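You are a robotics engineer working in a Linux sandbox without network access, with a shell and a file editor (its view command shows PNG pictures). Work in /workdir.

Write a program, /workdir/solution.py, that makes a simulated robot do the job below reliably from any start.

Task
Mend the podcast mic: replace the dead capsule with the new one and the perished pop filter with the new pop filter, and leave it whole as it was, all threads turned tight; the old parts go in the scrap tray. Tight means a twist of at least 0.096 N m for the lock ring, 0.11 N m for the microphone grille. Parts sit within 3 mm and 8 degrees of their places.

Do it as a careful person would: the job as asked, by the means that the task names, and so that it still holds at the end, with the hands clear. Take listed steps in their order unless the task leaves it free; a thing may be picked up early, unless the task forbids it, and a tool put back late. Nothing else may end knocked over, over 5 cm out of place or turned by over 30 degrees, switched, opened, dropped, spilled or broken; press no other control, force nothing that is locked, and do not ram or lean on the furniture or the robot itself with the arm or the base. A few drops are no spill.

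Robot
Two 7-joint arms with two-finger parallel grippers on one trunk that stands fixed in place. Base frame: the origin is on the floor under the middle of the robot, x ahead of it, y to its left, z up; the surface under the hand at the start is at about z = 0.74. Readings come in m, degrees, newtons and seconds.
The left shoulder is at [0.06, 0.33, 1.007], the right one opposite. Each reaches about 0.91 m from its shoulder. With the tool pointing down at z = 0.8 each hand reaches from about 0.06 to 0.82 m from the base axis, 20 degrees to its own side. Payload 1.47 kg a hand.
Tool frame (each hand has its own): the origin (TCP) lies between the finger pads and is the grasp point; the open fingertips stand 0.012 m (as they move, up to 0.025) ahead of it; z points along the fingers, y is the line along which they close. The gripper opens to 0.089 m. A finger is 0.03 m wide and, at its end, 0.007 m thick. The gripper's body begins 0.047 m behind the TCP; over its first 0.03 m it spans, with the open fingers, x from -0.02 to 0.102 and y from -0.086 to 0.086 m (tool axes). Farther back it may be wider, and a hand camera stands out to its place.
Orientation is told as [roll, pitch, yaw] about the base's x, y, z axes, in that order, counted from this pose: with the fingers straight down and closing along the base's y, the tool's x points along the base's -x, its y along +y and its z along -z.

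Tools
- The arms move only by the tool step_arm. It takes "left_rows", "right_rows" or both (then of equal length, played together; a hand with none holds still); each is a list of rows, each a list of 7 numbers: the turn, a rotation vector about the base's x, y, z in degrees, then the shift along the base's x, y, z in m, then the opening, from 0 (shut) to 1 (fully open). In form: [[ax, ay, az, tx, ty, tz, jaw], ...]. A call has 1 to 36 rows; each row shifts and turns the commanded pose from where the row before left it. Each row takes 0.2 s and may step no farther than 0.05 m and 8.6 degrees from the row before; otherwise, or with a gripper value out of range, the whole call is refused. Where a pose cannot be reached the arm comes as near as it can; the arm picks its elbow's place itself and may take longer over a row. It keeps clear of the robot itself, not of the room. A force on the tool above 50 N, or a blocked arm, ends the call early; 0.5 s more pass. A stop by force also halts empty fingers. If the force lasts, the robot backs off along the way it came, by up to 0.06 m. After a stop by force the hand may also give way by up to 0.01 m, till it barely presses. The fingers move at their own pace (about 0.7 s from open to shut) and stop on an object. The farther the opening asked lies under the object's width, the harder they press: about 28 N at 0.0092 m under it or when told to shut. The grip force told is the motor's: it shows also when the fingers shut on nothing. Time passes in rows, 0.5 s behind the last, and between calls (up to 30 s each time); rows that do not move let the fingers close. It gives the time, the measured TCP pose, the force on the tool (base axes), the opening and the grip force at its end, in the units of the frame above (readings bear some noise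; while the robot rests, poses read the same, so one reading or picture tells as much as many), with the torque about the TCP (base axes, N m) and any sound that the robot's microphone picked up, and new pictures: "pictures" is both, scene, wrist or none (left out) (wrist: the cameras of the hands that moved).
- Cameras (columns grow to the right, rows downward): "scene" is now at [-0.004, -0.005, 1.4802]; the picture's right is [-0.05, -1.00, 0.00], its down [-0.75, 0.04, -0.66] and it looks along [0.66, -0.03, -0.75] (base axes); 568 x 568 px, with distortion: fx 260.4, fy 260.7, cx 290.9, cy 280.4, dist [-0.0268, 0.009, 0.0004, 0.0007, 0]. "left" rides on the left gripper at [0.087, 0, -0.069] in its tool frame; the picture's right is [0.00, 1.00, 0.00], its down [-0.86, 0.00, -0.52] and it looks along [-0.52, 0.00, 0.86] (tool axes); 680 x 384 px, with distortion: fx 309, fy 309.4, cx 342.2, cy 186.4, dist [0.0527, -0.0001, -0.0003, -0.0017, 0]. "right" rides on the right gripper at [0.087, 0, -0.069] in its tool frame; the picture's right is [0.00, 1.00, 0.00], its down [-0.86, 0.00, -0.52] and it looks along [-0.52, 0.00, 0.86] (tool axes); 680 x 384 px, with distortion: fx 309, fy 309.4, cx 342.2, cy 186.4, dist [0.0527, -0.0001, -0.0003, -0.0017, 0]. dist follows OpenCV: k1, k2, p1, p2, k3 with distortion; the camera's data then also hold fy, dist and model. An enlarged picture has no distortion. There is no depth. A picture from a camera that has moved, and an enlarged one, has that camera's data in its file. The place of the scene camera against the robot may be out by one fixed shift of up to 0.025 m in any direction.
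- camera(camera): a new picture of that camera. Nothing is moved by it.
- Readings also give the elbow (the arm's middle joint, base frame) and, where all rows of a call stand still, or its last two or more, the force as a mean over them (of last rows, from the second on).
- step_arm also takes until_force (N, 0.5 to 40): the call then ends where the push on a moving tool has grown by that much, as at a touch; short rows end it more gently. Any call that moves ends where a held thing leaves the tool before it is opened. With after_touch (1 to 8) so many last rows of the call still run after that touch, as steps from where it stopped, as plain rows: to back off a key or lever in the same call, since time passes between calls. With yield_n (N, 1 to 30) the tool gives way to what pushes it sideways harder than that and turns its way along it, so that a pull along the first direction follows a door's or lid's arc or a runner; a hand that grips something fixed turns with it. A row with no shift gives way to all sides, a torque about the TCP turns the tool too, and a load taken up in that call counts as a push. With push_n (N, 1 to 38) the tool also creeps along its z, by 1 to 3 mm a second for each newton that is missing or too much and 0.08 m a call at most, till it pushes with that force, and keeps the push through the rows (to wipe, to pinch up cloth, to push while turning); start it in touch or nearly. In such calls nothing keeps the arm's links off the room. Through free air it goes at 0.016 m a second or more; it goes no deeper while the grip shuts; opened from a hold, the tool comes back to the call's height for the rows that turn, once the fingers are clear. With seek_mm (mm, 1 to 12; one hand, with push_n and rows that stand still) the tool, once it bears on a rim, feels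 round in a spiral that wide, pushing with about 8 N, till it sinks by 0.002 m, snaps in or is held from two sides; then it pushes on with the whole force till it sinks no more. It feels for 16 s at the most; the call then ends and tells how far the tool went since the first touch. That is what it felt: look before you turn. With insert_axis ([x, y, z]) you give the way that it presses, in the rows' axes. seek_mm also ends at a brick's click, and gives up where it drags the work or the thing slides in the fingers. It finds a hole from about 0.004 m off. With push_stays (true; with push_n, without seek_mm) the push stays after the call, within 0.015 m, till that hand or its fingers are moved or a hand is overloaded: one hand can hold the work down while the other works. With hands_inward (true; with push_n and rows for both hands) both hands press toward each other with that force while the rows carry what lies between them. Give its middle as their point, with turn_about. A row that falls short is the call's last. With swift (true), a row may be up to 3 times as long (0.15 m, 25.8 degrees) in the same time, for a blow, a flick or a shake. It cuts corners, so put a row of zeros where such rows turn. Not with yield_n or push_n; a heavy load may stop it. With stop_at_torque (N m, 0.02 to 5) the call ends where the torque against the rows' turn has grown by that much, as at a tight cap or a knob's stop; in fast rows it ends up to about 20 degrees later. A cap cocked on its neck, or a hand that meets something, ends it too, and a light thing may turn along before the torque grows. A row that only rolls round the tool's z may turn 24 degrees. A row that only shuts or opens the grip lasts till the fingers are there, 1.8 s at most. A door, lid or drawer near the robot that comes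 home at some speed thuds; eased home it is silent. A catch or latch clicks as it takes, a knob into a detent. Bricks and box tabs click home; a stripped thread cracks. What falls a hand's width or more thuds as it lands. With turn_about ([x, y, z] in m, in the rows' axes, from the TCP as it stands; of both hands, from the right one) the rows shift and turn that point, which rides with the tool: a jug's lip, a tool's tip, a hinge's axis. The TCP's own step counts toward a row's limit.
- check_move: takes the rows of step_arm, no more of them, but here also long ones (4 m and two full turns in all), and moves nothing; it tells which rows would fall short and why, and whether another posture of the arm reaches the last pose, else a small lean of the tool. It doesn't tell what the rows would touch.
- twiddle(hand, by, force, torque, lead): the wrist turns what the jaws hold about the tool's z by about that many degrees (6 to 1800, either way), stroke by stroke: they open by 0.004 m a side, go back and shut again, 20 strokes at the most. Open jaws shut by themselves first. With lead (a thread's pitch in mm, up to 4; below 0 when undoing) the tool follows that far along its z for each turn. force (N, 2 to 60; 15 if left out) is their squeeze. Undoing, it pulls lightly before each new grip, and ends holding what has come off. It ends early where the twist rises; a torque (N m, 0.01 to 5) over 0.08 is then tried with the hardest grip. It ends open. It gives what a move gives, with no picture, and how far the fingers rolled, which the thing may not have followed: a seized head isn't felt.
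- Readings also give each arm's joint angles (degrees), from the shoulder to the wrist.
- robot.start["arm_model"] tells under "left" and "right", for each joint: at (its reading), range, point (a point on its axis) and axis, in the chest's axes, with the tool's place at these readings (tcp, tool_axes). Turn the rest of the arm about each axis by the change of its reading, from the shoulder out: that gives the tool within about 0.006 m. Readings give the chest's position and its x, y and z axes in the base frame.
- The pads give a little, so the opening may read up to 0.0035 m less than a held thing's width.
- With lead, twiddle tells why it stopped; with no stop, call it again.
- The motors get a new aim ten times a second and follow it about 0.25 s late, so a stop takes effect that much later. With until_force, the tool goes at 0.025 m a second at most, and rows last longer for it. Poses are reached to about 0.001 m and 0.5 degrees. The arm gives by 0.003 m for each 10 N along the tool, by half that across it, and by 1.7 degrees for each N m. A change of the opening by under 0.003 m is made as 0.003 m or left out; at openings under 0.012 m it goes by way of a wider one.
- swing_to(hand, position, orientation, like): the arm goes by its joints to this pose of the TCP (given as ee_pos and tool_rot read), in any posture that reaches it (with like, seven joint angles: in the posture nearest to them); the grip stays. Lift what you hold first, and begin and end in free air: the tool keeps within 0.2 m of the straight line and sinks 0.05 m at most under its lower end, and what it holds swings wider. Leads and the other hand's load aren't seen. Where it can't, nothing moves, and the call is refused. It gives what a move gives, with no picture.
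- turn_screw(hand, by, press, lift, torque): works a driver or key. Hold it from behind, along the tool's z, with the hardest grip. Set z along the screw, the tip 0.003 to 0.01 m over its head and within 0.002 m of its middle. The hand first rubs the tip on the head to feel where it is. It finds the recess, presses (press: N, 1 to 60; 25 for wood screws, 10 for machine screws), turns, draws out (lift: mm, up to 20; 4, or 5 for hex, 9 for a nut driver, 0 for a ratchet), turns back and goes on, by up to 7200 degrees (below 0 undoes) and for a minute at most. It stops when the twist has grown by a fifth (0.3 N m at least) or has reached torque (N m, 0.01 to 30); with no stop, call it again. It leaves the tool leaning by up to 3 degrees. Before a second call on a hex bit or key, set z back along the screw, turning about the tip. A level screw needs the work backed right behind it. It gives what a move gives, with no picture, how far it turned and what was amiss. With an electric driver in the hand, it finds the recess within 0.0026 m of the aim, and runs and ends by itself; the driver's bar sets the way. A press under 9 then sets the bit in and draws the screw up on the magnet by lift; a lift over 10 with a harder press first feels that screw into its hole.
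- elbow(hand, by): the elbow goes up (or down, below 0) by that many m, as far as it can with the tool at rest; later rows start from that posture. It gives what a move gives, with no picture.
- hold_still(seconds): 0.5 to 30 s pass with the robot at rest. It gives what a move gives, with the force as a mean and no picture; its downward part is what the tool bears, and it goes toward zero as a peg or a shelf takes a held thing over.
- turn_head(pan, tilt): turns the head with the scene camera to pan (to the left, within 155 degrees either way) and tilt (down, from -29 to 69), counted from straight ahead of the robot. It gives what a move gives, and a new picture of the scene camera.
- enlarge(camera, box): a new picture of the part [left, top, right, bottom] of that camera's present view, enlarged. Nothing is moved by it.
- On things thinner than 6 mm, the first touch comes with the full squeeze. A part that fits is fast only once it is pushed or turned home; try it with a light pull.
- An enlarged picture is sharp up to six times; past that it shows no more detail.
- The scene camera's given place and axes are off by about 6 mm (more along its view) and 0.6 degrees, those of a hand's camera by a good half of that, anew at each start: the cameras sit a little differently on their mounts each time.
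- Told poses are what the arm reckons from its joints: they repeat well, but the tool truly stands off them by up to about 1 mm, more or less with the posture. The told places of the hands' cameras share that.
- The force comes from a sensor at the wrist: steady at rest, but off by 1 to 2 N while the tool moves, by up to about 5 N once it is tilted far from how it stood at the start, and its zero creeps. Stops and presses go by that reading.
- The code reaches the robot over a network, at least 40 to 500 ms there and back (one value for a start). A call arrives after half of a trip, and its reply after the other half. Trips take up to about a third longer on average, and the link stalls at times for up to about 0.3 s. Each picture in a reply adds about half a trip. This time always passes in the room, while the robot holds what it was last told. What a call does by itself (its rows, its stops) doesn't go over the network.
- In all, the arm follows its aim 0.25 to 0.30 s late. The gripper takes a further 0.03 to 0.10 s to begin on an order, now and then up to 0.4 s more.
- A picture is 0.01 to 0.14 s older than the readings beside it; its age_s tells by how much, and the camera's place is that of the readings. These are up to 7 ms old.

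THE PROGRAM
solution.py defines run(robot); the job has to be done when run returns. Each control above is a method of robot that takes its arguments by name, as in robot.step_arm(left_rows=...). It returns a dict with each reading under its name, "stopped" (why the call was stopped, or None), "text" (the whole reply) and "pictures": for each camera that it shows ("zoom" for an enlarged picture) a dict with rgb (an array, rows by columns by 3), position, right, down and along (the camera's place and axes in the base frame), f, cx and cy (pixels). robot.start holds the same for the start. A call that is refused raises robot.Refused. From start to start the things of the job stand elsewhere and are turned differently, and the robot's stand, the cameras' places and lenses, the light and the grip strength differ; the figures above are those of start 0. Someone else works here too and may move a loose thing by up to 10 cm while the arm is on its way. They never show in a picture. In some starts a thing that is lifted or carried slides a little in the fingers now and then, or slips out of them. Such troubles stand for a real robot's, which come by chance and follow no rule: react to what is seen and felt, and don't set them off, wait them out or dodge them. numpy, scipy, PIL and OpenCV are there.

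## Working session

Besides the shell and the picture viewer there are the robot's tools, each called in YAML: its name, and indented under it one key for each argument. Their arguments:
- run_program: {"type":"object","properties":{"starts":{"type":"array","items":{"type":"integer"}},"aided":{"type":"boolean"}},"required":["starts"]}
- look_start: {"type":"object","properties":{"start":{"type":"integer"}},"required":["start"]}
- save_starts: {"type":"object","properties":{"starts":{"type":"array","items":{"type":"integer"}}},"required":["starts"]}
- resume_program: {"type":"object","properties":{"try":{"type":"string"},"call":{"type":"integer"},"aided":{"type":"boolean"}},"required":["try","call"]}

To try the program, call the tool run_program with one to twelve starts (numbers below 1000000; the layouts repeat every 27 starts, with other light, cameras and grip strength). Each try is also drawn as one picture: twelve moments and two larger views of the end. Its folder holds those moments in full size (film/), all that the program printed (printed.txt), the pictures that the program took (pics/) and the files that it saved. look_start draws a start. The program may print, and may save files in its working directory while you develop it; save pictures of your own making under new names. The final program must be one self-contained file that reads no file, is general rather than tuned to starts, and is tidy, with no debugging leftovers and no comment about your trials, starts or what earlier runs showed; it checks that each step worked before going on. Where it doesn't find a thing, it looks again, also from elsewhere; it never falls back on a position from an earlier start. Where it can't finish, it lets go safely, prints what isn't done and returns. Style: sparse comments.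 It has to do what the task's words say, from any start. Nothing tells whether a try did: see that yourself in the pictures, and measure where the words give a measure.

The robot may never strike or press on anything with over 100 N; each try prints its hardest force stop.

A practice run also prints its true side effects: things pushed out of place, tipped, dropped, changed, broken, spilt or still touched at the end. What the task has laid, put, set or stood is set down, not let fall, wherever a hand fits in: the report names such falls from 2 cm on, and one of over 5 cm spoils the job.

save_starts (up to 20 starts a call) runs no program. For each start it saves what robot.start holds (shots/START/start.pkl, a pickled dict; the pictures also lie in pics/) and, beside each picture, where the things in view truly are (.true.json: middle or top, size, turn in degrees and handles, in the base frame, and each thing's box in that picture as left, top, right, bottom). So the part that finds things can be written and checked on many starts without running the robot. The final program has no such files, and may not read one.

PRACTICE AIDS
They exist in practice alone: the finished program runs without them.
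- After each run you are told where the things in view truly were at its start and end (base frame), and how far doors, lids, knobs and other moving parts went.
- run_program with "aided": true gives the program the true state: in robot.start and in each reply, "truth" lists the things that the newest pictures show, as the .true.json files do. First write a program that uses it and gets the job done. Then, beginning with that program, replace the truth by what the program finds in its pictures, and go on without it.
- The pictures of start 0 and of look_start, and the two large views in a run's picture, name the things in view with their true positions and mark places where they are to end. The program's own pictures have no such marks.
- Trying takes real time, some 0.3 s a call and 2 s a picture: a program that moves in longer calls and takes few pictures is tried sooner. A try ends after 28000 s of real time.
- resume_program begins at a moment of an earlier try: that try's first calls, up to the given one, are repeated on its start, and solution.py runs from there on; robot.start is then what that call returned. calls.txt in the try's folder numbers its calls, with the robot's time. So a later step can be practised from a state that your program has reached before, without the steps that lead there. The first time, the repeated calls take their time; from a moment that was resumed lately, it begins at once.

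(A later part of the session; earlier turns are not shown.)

```bash
cd /workdir/dev; ls -la; wc -l p1_base.py p2_vision.py shapes.py p3_hand.py p4_job.py debug.py debug2.py; cat p1_base.py p2_vision.py
```

```text
total 156
drwxr-xr-x 2 agent agent  4096 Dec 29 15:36 .
drwxr-xr-x 8 agent agent  4096 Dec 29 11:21 ..
-rwxr-xr-x 1 agent agent   240 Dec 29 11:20 build.sh
-rw-r--r-- 1 agent agent  3479 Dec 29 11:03 debug.py
-rw-r--r-- 1 agent agent  3551 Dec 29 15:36 debug2.py
-rw-r--r-- 1 agent agent   683 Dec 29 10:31 dsheet.py
-rw-r--r-- 1 agent agent   200 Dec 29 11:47 ed.py
-rw-r--r-- 1 agent agent  1289 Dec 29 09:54 exp_thread.py
-rw-r--r-- 1 agent agent   743 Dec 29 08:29 last.py
-rwxr-xr-x 1 agent agent   392 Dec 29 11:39 lg.sh
-rw-r--r-- 1 agent agent  3646 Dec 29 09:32 lib.py
-rw-r--r-- 1 agent agent   289 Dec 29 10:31 load.py
-rwxr-xr-x 1 agent agent    61 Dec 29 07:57 mk.sh
-rwxr-xr-x 1 agent agent   204 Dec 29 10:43 mk2.sh
-rwxr-xr-x 1 agent agent   487 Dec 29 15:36 odd.sh
-rw-r--r-- 1 agent agent  3151 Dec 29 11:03 off.py
-rw-r--r-- 1 agent agent  2267 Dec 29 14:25 p1_base.py
-rw-r--r-- 1 agent agent 18998 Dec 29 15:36 p2_vision.py
-rw-r--r-- 1 agent agent  8820 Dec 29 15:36 p3_hand.py
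-rw-r--r-- 1 agent agent 26973 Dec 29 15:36 p4_job.py
-rw-r--r-- 1 agent agent  9938 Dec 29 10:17 proto.py
-rwxr-xr-x 1 agent agent    65 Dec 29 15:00 py.sh
-rw-r--r-- 1 agent agent  1567 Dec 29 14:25 res.py
-rw-r--r-- 1 agent agent  2554 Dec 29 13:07 shapes.py
-rw-r--r-- 1 agent agent   725 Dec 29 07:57 sheet.py
   67 p1_base.py
  350 p2_vision.py
   48 shapes.py
  195 p3_hand.py
  569 p4_job.py
   59 debug.py
   58 debug2.py
 1346 total
"""Mend the podcast mic: strip it, scrap the old capsule and pop filter, rebuild it with the new ones."""
from dataclasses import dataclass

import cv2
import numpy as np
from scipy import ndimage
from scipy.optimize import least_squares
from scipy.spatial.transform import Rotation

TABLE = 0.74
BOARD = TABLE + 0.006
TRAY_FLOOR = TABLE + 0.004
FULL_OPENING = 0.089
SHOULDER = {"left": np.array([0.06, 0.33, 1.007]), "right": np.array([0.06, -0.33, 1.007])}
UP = np.array([0.0, 0.0, 1.0])
LEVEL = np.eye(3)[:2]
GRID_STEP = 0.003
GRID = np.stack(np.meshgrid(np.arange(0.27, 0.90, GRID_STEP), np.arange(-0.63, 0.63, GRID_STEP), indexing="ij"), -1)
BLACK = 12
TRAY_SIZE = np.array([0.15, 0.12])
TRAY_COLOUR = (1.1, 0.1, -0.65)


class Trouble(Exception):
    """A step that cannot be done."""


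def norm(v):
    return float(np.linalg.norm(v))


def at(xy, z):
    return np.array([xy[0], xy[1], z], float)


def heading(degrees):
    return np.array([np.cos(np.radians(degrees)), np.sin(np.radians(degrees)), 0.0])


def wrapped(degrees):
    return (degrees + 180.0) % 360.0 - 180.0


def tool_axes(yaw, lean=0.0, roll=0.0):
    """Fingers down, the camera behind them as seen along yaw; lean points them ahead."""
    return Rotation.from_euler("xyz", [roll, -lean, yaw], degrees=True).as_matrix() @ np.diag([-1.0, 1.0, -1.0])


def fingertip(gap):
    """How far the fingertips stand ahead of the TCP."""
    return np.sqrt(0.055**2 - (gap / 2 - 0.009) ** 2) - 0.030


def finger_points(gap, side):
    """Points round one finger, in the tool's axes."""
    tip = fingertip(gap)
    return np.array([(x, side * (gap / 2 + thickness), z)
                     for z in np.linspace(tip, -0.047, 6) for x in (-0.016, 0, 0.016)
                     for thickness in (0, 0.008 + 0.45 * (tip - z))])


def gripper_points(gap):
    """Points round the fingers, the gripper's body and the wrist, in the tool's axes."""
    body = [(x, y, z) for x in np.linspace(-0.02, 0.102, 6) for y in np.linspace(-0.086, 0.086, 9)
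            for z in (-0.047, -0.077) if x < 0.03 or abs(y) < 0.05]
    wrist = [at(0.048 * heading(angle), z) for angle in range(0, 360, 30) for z in (-0.1, -0.14, -0.18)]
    return np.vstack([finger_points(gap, -1), finger_points(gap, 1), body, wrist])


class Shape:
    """A round body, given by its cross-section: (radius, height) in mm, anticlockwise."""

    CELL = 0.00025

    def __init__(self, *corners, blur=0.0002):
        self.corners = np.array(corners, float) / 1000
        self.radius, self.height = self.corners.max(0)
        self.blur = blur
        sides = np.roll(self.corners, -1, 0) - self.corners
        self.normals = sides[:, ::-1] * [1, -1] / np.linalg.norm(sides, axis=1, keepdims=True)
        section = np.zeros((int(self.height / self.CELL) + 4, int(self.radius / self.CELL) + 4), np.uint8)
        cv2.fillPoly(section, [np.round(self.corners / self.CELL).astype(np.int32) + [0, 1]], 1)
        self.section = cv2.erode(section, np.ones((3, 3), np.uint8)) > 0

    def holds(self, points):
        """Which points, given in the body's own axes, lie inside it."""
        rows, columns = self.section.shape
        r = np.round(np.hypot(points[..., 0], points[..., 1]) / self.CELL).astype(int)
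        z = np.round(points[..., 2] / self.CELL).astype(int) + 1
        return self.section[np.clip(z, 0, rows - 1), np.minimum(r, columns - 1)]

    def edges(self, eye, spacing):
        """Points and tangents of the rims and outlines that face the eye."""
        points, tangents = [], []
        distance, facing = np.hypot(*eye[:2]), np.arctan2(eye[1], eye[0])
        for i, (r, z) in enumerate(self.corners):
            before, after = self.normals[i - 1], self.normals[i]
            r2, z2 = self.corners[(i + 1) % len(self.corners)]
            if r > 0:
                angles = np.arange(0, 2 * np.pi, spacing / r)
                seen = [n[0] * (distance * np.cos(angles - facing) - r) + n[1] * (eye[2] - z) > 0
                        for n in (before, after)]
                crease = before @ after < (0.8 if max(abs(before[0]), abs(after[0])) > 0.97 else 0.5)
                angles = angles[seen[0] | seen[1] if crease else seen[0] ^ seen[1]]
                points += [(r * np.cos(a), r * np.sin(a), z) for a in angles]
                tangents += [(-np.sin(a), np.cos(a), 0) for a in angles]
            grazing = (r - after[1] * (eye[2] - z) / after[0]) / distance if after[0] > 0.05 else 2
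            if abs(grazing) < 1 and r + r2 > 0:
                count = int(np.hypot(r2 - r, z2 - z) / spacing + 0.5)
                for a in facing + np.arccos(grazing) * np.array([1, -1]):
                    first, last = at(r * heading(np.degrees(a)), z), at(r2 * heading(np.degrees(a)), z2)
                    points += [first + (k + 0.5) / count * (last - first) for k in range(count)]
                    tangents += [(last - first) / norm(last - first)] * count
        return np.array(points), np.array(tangents)


@dataclass
class Body:
    """A shape at a place: the middle of its underside and the direction of its axis."""
    shape: Shape
    foot: np.ndarray
    axis: np.ndarray = None

    def __post_init__(self):
        self.axis = UP if self.axis is None else self.axis / norm(self.axis)
        across = np.cross(self.axis, [0.6, 0.8, 0.0] if abs(self.axis[2]) > 0.3 else UP)
        across /= norm(across)
        self.axes = np.column_stack([across, np.cross(self.axis, across), self.axis])

    @property
    def middle(self):
        return self.foot + self.axis * self.shape.height / 2

    @property
    def tilt(self):
        return float(np.degrees(np.arccos(np.clip(self.axis[2], -1, 1))))

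    def holds(self, points):
        return self.shape.holds((points - self.foot) @ self.axes)

    def distance(self, points):
        """From the nearest of the points to the cylinder round it."""
        x, y, z = ((points - self.middle) @ self.axes).T
        beyond = np.maximum([np.hypot(x, y) - self.shape.radius, np.abs(z) - self.shape.height / 2], 0)
        return float(np.hypot(*beyond).min())

    def skin(self, grown=0.0, shares=(0.0,)):
        """Points all round it: on its rims, or at these shares of the way from each rim to the next."""
        corners, angles = self.shape.corners, np.linspace(0, 2 * np.pi, 16, endpoint=False)
        sides = np.roll(corners, -1, 0) - corners
        wide = (np.linalg.norm(sides, axis=1) > 0.0025) | (shares == (0.0,))
        r, z = np.concatenate([(corners + s * sides + grown * self.shape.normals)[wide] for s in shares]).T
        local = np.stack([np.outer(r, np.cos(angles)), np.outer(r, np.sin(angles)), np.outer(z, np.ones(16))], -1)
        return self.foot + local.reshape(-1, 3) @ self.axes.T

    def shifted(self, shift):
        return Body(self.shape, self.foot + shift, self.axis)


class View:
    """A hand camera's picture, freed of distortion, with the camera's corrected place."""

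    def __init__(self, picture, tcp, tool, gap, mount, correction):
        self.tcp, self.tool, self.gap, self.mount = tcp, tool, gap, mount
        self.focal = np.array([picture["f"], picture.get("fy", picture["f"])])
        self.centre = np.array([picture["cx"], picture["cy"]])
        self.rgb = np.ascontiguousarray(picture["rgb"])
        if picture.get("dist") is not None:
            lens = np.array([[self.focal[0], 0, self.centre[0]], [0, self.focal[1], self.centre[1]], [0, 0, 1]])
            maps = cv2.initUndistortRectifyMap(lens, np.array(picture["dist"], float), None, lens,
                                               self.rgb.shape[1::-1], cv2.CV_32FC1)
            self.rgb = cv2.remap(self.rgb, *maps, cv2.INTER_LINEAR, borderMode=cv2.BORDER_REPLICATE)
        self.log = np.log(self.rgb.astype(np.float32) + BLACK)
        red, green, blue = np.moveaxis(cv2.GaussianBlur(self.log, (0, 0), 1.0), -1, 0)
        fine, coarse = (cv2.GaussianBlur(self.log.mean(2), (0, 0), sigma) for sigma in (0.7, 3))
        grain = cv2.GaussianBlur(np.abs(fine - coarse), (0, 0), 6)
        self.colours = np.dstack([red - green, blue - green, (red + green + blue) / 3, grain])
        self.slopes = {}
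        self.correct(correction)

    def correct(self, correction):
        place, axes = self.mount
        self.eye = self.tcp + self.tool @ (place + correction[:3])
        self.axes = self.tool @ Rotation.from_rotvec(correction[3:]).as_matrix() @ axes

    def project(self, points):
        local = (points - self.eye) @ self.axes
        return local[..., :2] / np.maximum(local[..., 2:], 1e-3) * self.focal + self.centre

    def scale(self, point):
        """Pixels per metre at a point."""
        return self.focal[0] / max((point - self.eye) @ self.axes[:, 2], 1e-3)

    def inside(self, pixels, margin=3):
        return np.all((pixels >= margin) & (pixels < np.array(self.rgb.shape[1::-1]) - margin), -1)

    def sample(self, points, hiding=()):
        """Colour and grain at the points; not a number where the fingers or these bodies are in front."""
        hidden = np.zeros(self.rgb.shape[:2], np.uint8)
        fingers = [self.tcp + finger_points(self.gap, side) @ self.tool.T for side in (-1, 1)]
        for skin in fingers + [body.skin(0.003) for body in hiding]:
            skin = skin[(skin - self.eye) @ self.axes[:, 2] > 0.02]
            if len(skin) > 2:
                cv2.fillConvexPoly(hidden, cv2.convexHull(self.project(skin).astype(np.int32)), 1)
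        pixels = np.round(self.project(points))
        inside = self.inside(pixels)
        column, row = np.moveaxis(pixels * inside[..., None], -1, 0).astype(int)
        seen = inside & (cv2.dilate(hidden, np.ones((7, 7), np.uint8))[row, column] == 0)
        return np.where(seen[..., None], self.colours[row, column], np.nan)

    def colours_of(self, body, others=()):
        points = body.skin(0.0002, (0.25, 0.5, 0.75))
        colours = self.sample(points[self.clear(points, [body, *others])])
        return colours[~np.isnan(colours[:, 0])]

    def in_fingers(self, points):
        x, y, z = np.moveaxis((points - self.tcp) @ self.tool, -1, 0)
        behind_tip = fingertip(self.gap) + 0.001 - z
        outside = np.abs(y) - self.gap / 2
        return ((behind_tip > 0) & (np.abs(x) < 0.0165 + 0.03 * (behind_tip > 0.055))
                & (outside > -0.0006) & (outside < 0.009 + 0.45 * behind_tip))

    def clear(self, points, bodies):
        """Which points are hidden neither by the bodies nor by the fingers."""
        rays = self.eye - points
        lengths = np.linalg.norm(rays, axis=1, keepdims=True)
        steps = np.r_[np.arange(0.0005, 0.02, 0.0007), np.arange(0.02, lengths.max() - 0.05, 0.0025)]
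        way = points[:, None] + (rays / lengths)[:, None] * steps[:, None]
        hidden = self.in_fingers(way)
        for body in bodies:
            hidden |= body.holds(way)
        return ~hidden.any(1) & self.inside(self.project(points))

    def edges(self, body, others=()):
        """The body's visible edge points, and their normals in the picture."""
        points, tangents = body.shape.edges((self.eye - body.foot) @ body.axes, body.shape.radius / 14)
        points, tangents = body.foot + points @ body.axes.T, tangents @ body.axes.T
        seen = self.clear(points, [body, *others])
        along = self.project(points[seen] + tangents[seen] * 1e-4) - self.project(points[seen])
        return points[seen], along[:, ::-1] * [1, -1] / (np.linalg.norm(along, axis=1, keepdims=True) + 1e-12)

    def slope(self, sigma, meshed):
        """The picture's colour gradients at one sharpness; for meshed things also those of its grain."""
        if (sigma, meshed) not in self.slopes:
            brightness = self.log.mean(2, keepdims=True)
            layers = [0.7 * brightness, 1.5 * (self.log - brightness)]
            if meshed:
                layers.append(3 * np.abs(brightness - cv2.GaussianBlur(brightness, (0, 0), sigma)[..., None]))
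            smooth = cv2.GaussianBlur(np.concatenate(layers, 2), (0, 0), sigma)
            down, right = np.gradient(smooth * 2.5 * sigma, axis=(0, 1))
            products = [right * right, 2 * right * down, down * down]
            self.slopes[sigma, meshed] = np.dstack([p.sum(2) for p in products])
        return self.slopes[sigma, meshed]

    def contrast(self, body, pixels, normals, blur=0.0):
        """How strong an edge with these normals is at these pixels (edge points by places)."""
        sigma = max(1.0, round(2 * max(blur, body.shape.blur) * self.scale(body.middle)) / 2)
        slope = self.slope(sigma, body.shape.blur > 0.0005)
        found = cv2.remap(slope, *np.moveaxis(pixels.astype(np.float32), -1, 0), cv2.INTER_LINEAR)
        nx, ny = normals.T[..., None]
        return np.sqrt(np.maximum(found[..., 0] * nx * nx + found[..., 1] * nx * ny + found[..., 2] * ny * ny, 0))

    def match(self, body, others, reach):
        """For each edge point, the nearest clear edge of the picture across it."""
        points, normals = self.edges(body, others)
        if len(points) < 12:
            return points[:0], normals[:0], np.zeros(0), np.zeros(0)
        scale = self.scale(body.middle)
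        count = int(max(reach * scale, 2.5) * 2) + 1
        offsets = np.arange(-count, count + 1) / 2
        pixels = self.project(points)
        strength = self.contrast(body, pixels[:, None] + normals[:, None] * offsets[:, None], normals)
        left, middle, right = strength[:, :-2], strength[:, 1:-1], strength[:, 2:]
        nearness = np.exp(-2 * (offsets[1:-1] / offsets[-1]) ** 2)
        peaks = np.sqrt(middle) * nearness * ((middle > left) & (middle >= right))
        best = np.arange(len(points)), peaks.argmax(1)
        bend = np.minimum(left[best] - 2 * middle[best] + right[best], -1e-6)
        offset = offsets[1:-1][best[1]] + np.clip((left[best] - right[best]) / bend / 4, -0.25, 0.25)
        weight = np.clip((middle[best] - 0.02) / 0.1, 0, 1) * (peaks[best] > 0)
        return points, normals, (pixels * normals).sum(1) + offset, weight

    def misfit(self, points, normals, target):
        """Distances from the matched edges, in metres at the points."""
        depth = (points - self.eye) @ self.axes[:, 2]
        return ((self.project(points) * normals).sum(1) - target) * depth / self.focal[0]

    def search(self, body, ways, reach, others=(), count=1):
        """The places, shifted along the ways, where the body's edges fall best on the picture's."""
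        points, normals = self.edges(body, others)
        if len(points) < 12:
            return [body]
        half = int(min(reach / 0.0005, 10 if len(ways) > 2 else 25))
        steps = np.linspace(-reach, reach, 2 * half + 1)
        shifts = np.stack(np.meshgrid(*[steps] * len(ways)), -1).reshape(-1, len(ways)) @ np.array(ways)
        strength = self.contrast(body, self.project(points[:, None] + shifts), normals, 0.35 * reach / half)
        score = np.minimum(strength, 0.25).mean(0)
        found = []
        while len(found) < count and score.max() > 0:
            best = shifts[score.argmax()]
            found.append(body.shifted(best))
            score[np.linalg.norm(shifts - best, axis=1) < max(0.003, 3 * reach / half)] = 0
        return found or [body]

    def locate(self, body, ways, reach, others=(), also=(), tilts=(), count=3):
        """The best fit within reach along the ways; it may also shift along `also` and tilt."""
        fits = [self.fit(b, [*ways, *also], tilts, others) for b in [body] + self.search(body, ways, reach, others, count)]
        return max(fits, key=lambda fit: fit[1] - 2 * norm(fit[0].foot - body.foot))

    def fit(self, body, ways=(), tilts=(), others=()):
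        """Refine a body's place along the ways and about the tilt axes; gives it and the share of edges found."""
        ways, tilts = np.reshape(ways, (-1, 3)), np.reshape(tilts, (-1, 3))
        for reach in (0.002, 0.0012, 0.0007):
            points, normals, target, weight = self.match(body, others, max(reach, 1.5 * body.shape.blur))
            if weight.sum() < 8:
                return body, 0.0

            def moved(p, what):
                turn = Rotation.from_rotvec(p[len(ways):] @ tilts / body.shape.radius / 1000)
                return body.middle + turn.apply(what - body.middle) + p[:len(ways)] @ ways / 1000

            def residuals(p):
                return np.r_[self.misfit(moved(p, points), normals, target) * weight * 1000, 0.03 * p]

            p = least_squares(residuals, np.zeros(len(ways) + len(tilts)), loss="cauchy", f_scale=reach * 300).x
            near = np.exp(-(self.misfit(moved(p, points), normals, target) / (0.0004 + body.shape.blur)) ** 2)
            foot = moved(p, body.foot)
            body = Body(body.shape, foot, moved(p, body.foot + body.axis) - foot)
        return body, float(np.mean(near * np.minimum(2 * weight, 1)))


def calibrate(views, bodies, correction, trust=0.001):
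    """The camera's mounting error, and the bodies' places anew, from views that show them."""
    for reach in (0.003, 0.002, 0.001, 0.0007):
        matches = []
        for view in views:
            view.correct(correction)
            for i, body in enumerate(bodies):
                others = [b for b in bodies if b is not body] + [Body(NECK, at(body.foot, TABLE))]
                matches.append((view, i, *view.match(body, others, reach)))

        def residuals(p):
            shifts = p[6:].reshape(-1, 2)
            found = [p[:3] / 50, p[3:6] / 15, p[6:] * trust]
            for view, i, points, normals, target, weight in matches:
                view.correct(p[:6] / 1000)
                found.append(view.misfit(points + at(shifts[i] / 1000, 0), normals, target) * weight * 1000)
            return np.concatenate(found)

        first = np.r_[correction * 1000, np.zeros(2 * len(bodies))]
        solution = least_squares(residuals, first, loss="cauchy", f_scale=reach * 300)
        correction, shifts = solution.x[:6] / 1000, solution.x[6:].reshape(-1, 2) / 1000
        bodies = [Body(b.shape, b.foot + at(shift, 0)) for b, shift in zip(bodies, shifts)]
    return correction, bodies


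def likeness(colours, wanted):
    """0 to 1: how like the wanted colour these are. Both count from the mat's colour."""
    hue = np.array(wanted[:2])
    along = colours[..., :2] @ hue / (hue @ hue)
    aside = np.linalg.norm(colours[..., :2] - along[..., None] * hue, axis=-1) / (0.05 + 0.2 * norm(hue))
    paler = np.maximum(1 - along, (along - 1) / 2) / 0.45
    return np.nan_to_num(np.exp(-(aside**2 + paler**2 + ((colours[..., 2] - wanted[2]) / 0.7) ** 2) ** 2 / 2))


def same_hue(colour, mat, wanted):
    """Whether a colour as sampled, be it in deep shade, is the wanted one."""
    shade = (1 - BLACK / np.exp(mat[2])) / max(0.35, 1 - BLACK / np.exp(colour[2]))
    hue, wanted = shade * colour[:2] - mat[:2], np.array(wanted[:2])
    along = hue @ wanted / (wanted @ wanted)
    near = min(norm(hue - wanted), norm(colour[:2] - mat[:2] - wanted)) < 0.22
    return near or 0.25 < along < 2.5 and along * norm(wanted) > 0.82 * norm(hue)


def is_mat(colours):
    return (np.abs(colours[..., 0]) < 0.08) & (np.abs(colours[..., 1]) < 0.14) & (np.abs(colours[..., 2] + 0.2) < 0.8)


def is_shade(colours):
    return (np.abs(colours[..., 0]) < 0.2) & (np.abs(colours[..., 1]) < 0.2) & (colours[..., 2] < -0.7)


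def mat_colour(views):
    """The commonest colour in the middle of the table."""
    colours = np.vstack([view.sample(grid_at(TABLE)[80:150:2, 60:-60:2]).reshape(-1, 4) for view in views])
    colours = colours[~np.isnan(colours[:, 0])]
    if len(colours) < 200:
        raise Trouble("the table is not in view")
    trials = colours[::len(colours) // 100]
    alike = np.all(np.abs(colours - trials[:, None]) < [0.04, 0.06, 0.4, 1], -1)
    return np.median(colours[alike[alike.sum(1).argmax()]], 0) * [1, 1, 1, 0]


def grid_at(z):
    return np.dstack([GRID, np.full(GRID.shape[:2], z)])


def spots(view, mat, part, z, hiding=()):
    """Places on the level z that stand out in the part's colour and size, as (score, xy), best first."""
    like = likeness(view.sample(grid_at(z), hiding) - mat, part.colour).astype(np.float32)
    size = part.shape.radius / GRID_STEP
    score = cv2.GaussianBlur(like, (0, 0), 0.6 * size) - 1.3 * cv2.GaussianBlur(like, (0, 0), 2.5 * size)
    peaks = (score == ndimage.maximum_filter(score, int(3 * size))) & (score > 0.1)
    return sorted(zip(score[peaks], GRID[peaks]), key=lambda spot: -spot[0])


def tray_in(view, mat, hiding=()):
    """The scrap tray as (misfit, middle, direction of its long side), or None."""
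    colours = view.sample(grid_at(TABLE + 0.018), hiding) - mat
    labels, count = ndimage.label(ndimage.binary_opening(likeness(colours, TRAY_COLOUR) > 0.2, iterations=2))
    found = []
    for label in range(1, count + 1):
        cells = GRID[labels == label].astype(np.float32)
        middle, sides, angle = cv2.minAreaRect(cells)
        misfit = norm(np.sort(sides)[::-1] - TRAY_SIZE) + 0.03 * (1 - len(cells) * GRID_STEP**2 / np.prod(TRAY_SIZE))
        if misfit < 0.04:
            found.append((misfit, np.array(middle), heading(angle + 90 * (sides[1] > sides[0]))[:2]))
    return min(found, key=lambda tray: tray[0], default=None)
```

```bash
cd /workdir/dev; cat shapes.py p3_hand.py
```

```text
STAND = Shape((0, 0), (65.5, 0), (65.8, 9.9), (0, 14))
NECK = Shape((0, 0), (14.5, 0), (14.5, 58), (23.6, 86), (0, 86))
HEAD = Shape((11, -9), (23.6, 0), (19.4, 0), (19.3, 6.8), (18.3, 8), (14, 8), (13.9, 23.6), (13, 24.3), (11, 24.1))
FOAM = Shape((0, 0), (27.4, 0), (28.8, 3.8), (28.9, 39.3), (26.4, 48.6), (21.6, 53), (12, 56), (0, 57))
GRILLE = Shape((0, 0), (23.2, 0), (23.2, 12), (22.8, 12.1), (22.8, 56), (21.3, 62), (17.5, 65), (8, 66.7), (0, 67),
               blur=0.001)
FILTER = Shape((0, 0), (17.9, 0), (18, 16.9), (16.8, 18), (0, 18))
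LOCK = Shape((14.6, 0), (17.3, 0), (17.5, 20.4), (16.6, 21.2), (11.1, 21.1), (11.2, 17.9), (14.6, 17.9))
DAMPER = Shape((10.9, 0), (13.7, 0), (13.8, 8.4), (13.1, 9), (10.9, 9))
CAP = Shape((0, 0), (13.4, 0), (13.5, 9.5), (12.3, 10.6), (0, 10.6))
CAPSULE = Shape((0, 0), (9.2, 0), (10.4, 1.2), (10.4, 14.2), (13.7, 14.2), (13.8, 16.3), (10.5, 16.6), (10.5, 36.3),
                (8.8, 37.7), (8.3, 37.7), (8.3, 37.6), (0, 37.6))


@dataclass(eq=False)
class Part:
    name: str
    shape: Shape
    colour: tuple      # log of red by green, of blue by green and of brightness, less the mat's
    seat: float        # height of its underside on the mic
    hold: float        # how far above its underside the TCP grips it
    width: float       # where it is gripped
    squeeze: float     # the opening asked for
    pitch: float = 0.0
    body: Body = None  # where it was last seen, when off the mic
    near: tuple = None  # where to look first, when it has gone missing

    @property
    def soft(self):
        return self.shape in (FOAM, FILTER)

    @property
    def wide(self):
        return 2 * self.shape.radius + 0.016


def parts():
    return (Part("foam windshield", FOAM, (0.33, -1.1, -0.25), 0.846, 0.028, 0.0554, 0.0554),
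            Part("grille", GRILLE, (0.08, 0.05, -0.2), 0.826, 0.047, 0.045, 0.039, pitch=0.001),
            Part("perished pop filter", FILTER, (0.3, -0.28, -0.5), 0.865, 0.029, 0.035, 0.0346),
            Part("resonator cap", CAP, (0.09, 0.03, 0.35), 0.8663, 0.0262, 0.0265, 0.021),
            Part("lock ring", LOCK, (0.08, 0.04, -0.35), 0.844, 0.028, 0.034, 0.028, pitch=0.00125),
            Part("damping ring", DAMPER, (-0.5, -0.39, -0.6), 0.8526, 0.0265, 0.0273, 0.022),
            Part("dead capsule", CAPSULE, (0.13, 0.03, -0.85), 0.836, 0.045, 0.0208, 0.014),
            Part("new capsule", CAPSULE, (0.47, -1.0, -0.7), 0.836, 0.045, 0.0208, 0.014),
            Part("new pop filter", FILTER, (-0.36, 0.45, -0.5), 0.865, 0.029, 0.035, 0.0346))


class Hand:
    """One arm. It keeps track of the commanded pose, from which the rows are counted."""

    def __init__(self, robot, side):
        self.robot, self.side = robot, side
        self.sign = 1 if side == "left" else -1
        self.reply = {**robot.start, **robot.camera(camera=side)}
        self.lens = self.reply["pictures"][side]
        self.mount = ((self.lens["position"] - self.position) @ self.axes,
                      self.axes.T @ np.column_stack([self.lens[k] for k in ("right", "down", "along")]))
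        self.opening = self.gap
        self.correction = np.zeros(6)
        self.mat = None
        self.load = self.held = self.slipped_at = None
        self.resting = False
        self.take_bearings()

    def read(self, name):
        return np.array(self.reply[f"{self.side}_{name}"], float)

    @property
    def position(self):
        return self.read("ee_pos")

    @property
    def axes(self):
        roll, pitch, yaw = self.read("tool_rot")
        return tool_axes(yaw, -pitch, roll)

    @property
    def gap(self):
        return float(self.read("finger_gap"))

    def take_bearings(self):
        _, pitch, yaw = self.read("tool_rot")
        self.aim, self.aim_axes, self.readings = self.position, self.axes, 1
        self.yaw, self.lean = self.nearest_yaw(yaw, self.aim, 360), -float(np.round(pitch))

    def azimuth(self, point):
        d = point[:2] - SHOULDER[self.side][:2]
        return float(np.degrees(np.arctan2(d[1], d[0])))

    def yaw_at(self, point, turn=0.0):
        """The yaw that lies `turn` degrees (0 to 310) from the near end of the wrist's range."""
        return self.azimuth(point) + self.sign * (turn + 15)

    def nearest_yaw(self, yaw, point, period=180):
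        first = self.yaw_at(point, -25)
        return first + self.sign * (self.sign * (yaw - first) % period)

    def spare_reach(self, point, yaw=0.0, lean=0.0):
        z = tool_axes(yaw, lean)[:, 2]
        to_flange = point - 0.247 * z - SHOULDER[self.side]
        along = to_flange @ z
        return 0.641 - np.hypot(along, np.sqrt((to_flange**2).sum(-1) - along**2) - 0.076)

    def within_reach(self, point, yaw=0.0, lean=0.0):
        while self.spare_reach(point, yaw, lean) < 0:
            point = point - 0.004 * heading(self.azimuth(point))
        return point

    def take(self, part, body):
        """Note that the fingers hold this part, which is now there."""
        self.load, self.slipped_at = part, self.position
        self.held = Body(body.shape, (body.foot - self.position) @ self.axes, body.axis @ self.axes)

    def lose(self):
        part, self.load = self.load, None
        part.near = self.slipped_at[:2]
        raise Trouble(f"the {part.name} slipped out of the fingers")

    @property
    def carried(self):
        return Body(self.held.shape, self.position + self.axes @ self.held.foot, self.axes @ self.held.axis)

    @property
    def hang(self):
        """How far the fingers and what they hold reach below the TCP."""
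        return max(0.025, self.position[2] - self.carried.skin()[:, 2].min()) if self.load else 0.025

    @property
    def low(self):
        """The height of the TCP below which it might meet a part standing on the table."""
        return TABLE + GRILLE.height + 0.005 + self.hang

    def call(self, control, **arguments):
        self.reply = {**self.reply, **getattr(self.robot, control)(**arguments)}
        return self.reply["stopped"]

    def play(self, rows, **options):
        for first in range(0, len(rows), 36):
            part = [[float(v) for v in row] for row in rows[first:first + 36]]
            if self.call("step_arm", **{f"{self.side}_rows": part}, **options):
                break
        return self.reply["stopped"]

    def row(self, turn=(0, 0, 0), shift=(0, 0, 0)):
        return [*turn, *shift, min(1.0, max(0.0, self.opening / FULL_OPENING))]

    def turn_to(self, axes):
        turn = Rotation.from_matrix(axes @ self.aim_axes.T).as_rotvec(degrees=True)
        self.aim_axes = axes
        return turn

    def rows_to(self, point, yaw, lean, step, roll):
        only_roll = abs(lean) + abs(self.lean) < 0.01 and norm(point - self.aim) < 0.003
        angle = np.hypot(yaw - self.yaw, lean - self.lean)
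        count = int(max(1, np.ceil(norm(point - self.aim) / step), np.ceil(angle / (roll if only_roll else 8))))
        rows, origin = [], self.aim
        for share in np.arange(1, count + 1) / count:
            shift = np.round(origin + share * (point - origin) - self.aim, 4)  # rows count in tenths of a mm
            axes = tool_axes(self.yaw + share * (yaw - self.yaw), self.lean + share * (lean - self.lean))
            rows.append(self.row(self.turn_to(axes), shift))
            self.aim = self.aim + shift
        self.yaw, self.lean = yaw, lean
        return rows

    def trim(self):
        """Rows that take out what the orientation has drifted."""
        turn = self.turn_to(tool_axes(self.yaw, self.lean))
        count = int(np.ceil(norm(turn) / 8)) if norm(turn) > 0.005 else 0
        return [self.row(turn / max(count, 1))] * count

    def move(self, point=None, yaw=None, lean=None, step=0.035, roll=23.5, settle=0, **options):
        """Go straight to a pose; tells why it stopped, if it did."""
        pose = [now if new is None else new for new, now in ((point, self.aim), (yaw, self.yaw), (lean, self.lean))]
        for _ in range(6):
            stopped = self.play(self.trim() + self.rows_to(*pose, step, roll) + [self.row()] * settle, **options)
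            if stopped or norm(self.position - self.aim) > 0.005:
                self.restart()
            loosened = "left the tool" in str(stopped)  # a light grip can set this off and yet hold
            if loosened:
                self.slipped_at = self.position
            if self.load and not self.load.soft and self.gap < self.load.width - 0.004:
                self.lose()
            if not loosened:
                break
        return stopped

    def restart(self):
        """After a stop the rows count from where the tool is."""
        self.yaw += wrapped(self.read("tool_rot")[2] - self.yaw)
        self.aim, self.aim_axes, self.readings = self.position, self.axes, 0
        if abs(self.lean + self.read("tool_rot")[1]) > 6:
            self.lean = -float(self.read("tool_rot")[1])

    def go(self, goal=None, **how):
        """A move through free air that has to arrive."""
        goal = np.array(self.aim if goal is None else goal, float)
        stopped = self.move(goal, **how)
        if not stopped and norm(self.position - goal) > 0.005:
            stopped = self.move(goal, **how)
        if stopped or norm(self.position - goal) > 0.005:
            raise Trouble(f"the {self.side} hand did not get to {np.round(goal, 3)}")
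        drift = Rotation.from_matrix(self.axes @ self.aim_axes.T).as_rotvec() * [1, 1, 0]
        if norm(self.position - self.aim) > 0.0015 or norm(drift) > 0.009:
            self.readings = 0
        self.readings += 1
        gain = max(0.12, 1 / (self.readings + 0.3))
        self.aim = self.aim + gain * (self.position - self.aim)
        self.aim_axes = Rotation.from_rotvec(gain * drift).as_matrix() @ self.aim_axes

    def raise_elbow(self):
        """Rolling the wrist swings the elbow aside, in the end up to a joint's limit."""
        if abs((self.read("elbow") - SHOULDER[self.side]) @ heading(self.azimuth(self.aim) + 90)) > 0.08:
            self.call("elbow", hand=self.side, by=0.3)
            self.restart()

    def lower(self, z, force, xy=None):
        """Go down to z by feel; tells whether something was touched."""
        return bool(self.move(at(self.aim if xy is None else xy, z), step=0.005, until_force=force))

    def jaws(self, opening, settle=0):
        self.opening = opening
        self.play([self.row()] * (1 + settle))

    def view(self, picture):
        return View(self.reply["pictures"][picture], self.position, self.axes, self.gap, self.mount, self.correction)

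    def look(self):
        self.call("camera", camera=self.side)
        return self.view(self.side)

    def zoom(self, point, radius):
        """An enlarged picture of what lies within radius of a point."""
        lens = self.lens
        height, width = lens["rgb"].shape[:2]
        x, y, z = ((point - self.position) @ self.axes - self.mount[0] - self.correction[:3]) @ self.mount[1]
        middle = np.array([lens["cx"], lens["cy"]]) + lens["f"] * np.array([x, y]) / max(z, 0.03)
        half = np.clip(lens["f"] * radius / max(z, 0.03), 32, height / 2) * np.array([width / height, 1])
        middle = np.clip(middle, half, [width, height] - half)
        self.call("enlarge", camera=self.side, box=[int(v) for v in (*(middle - half), *(middle + half))])
        return self.view("zoom")
```

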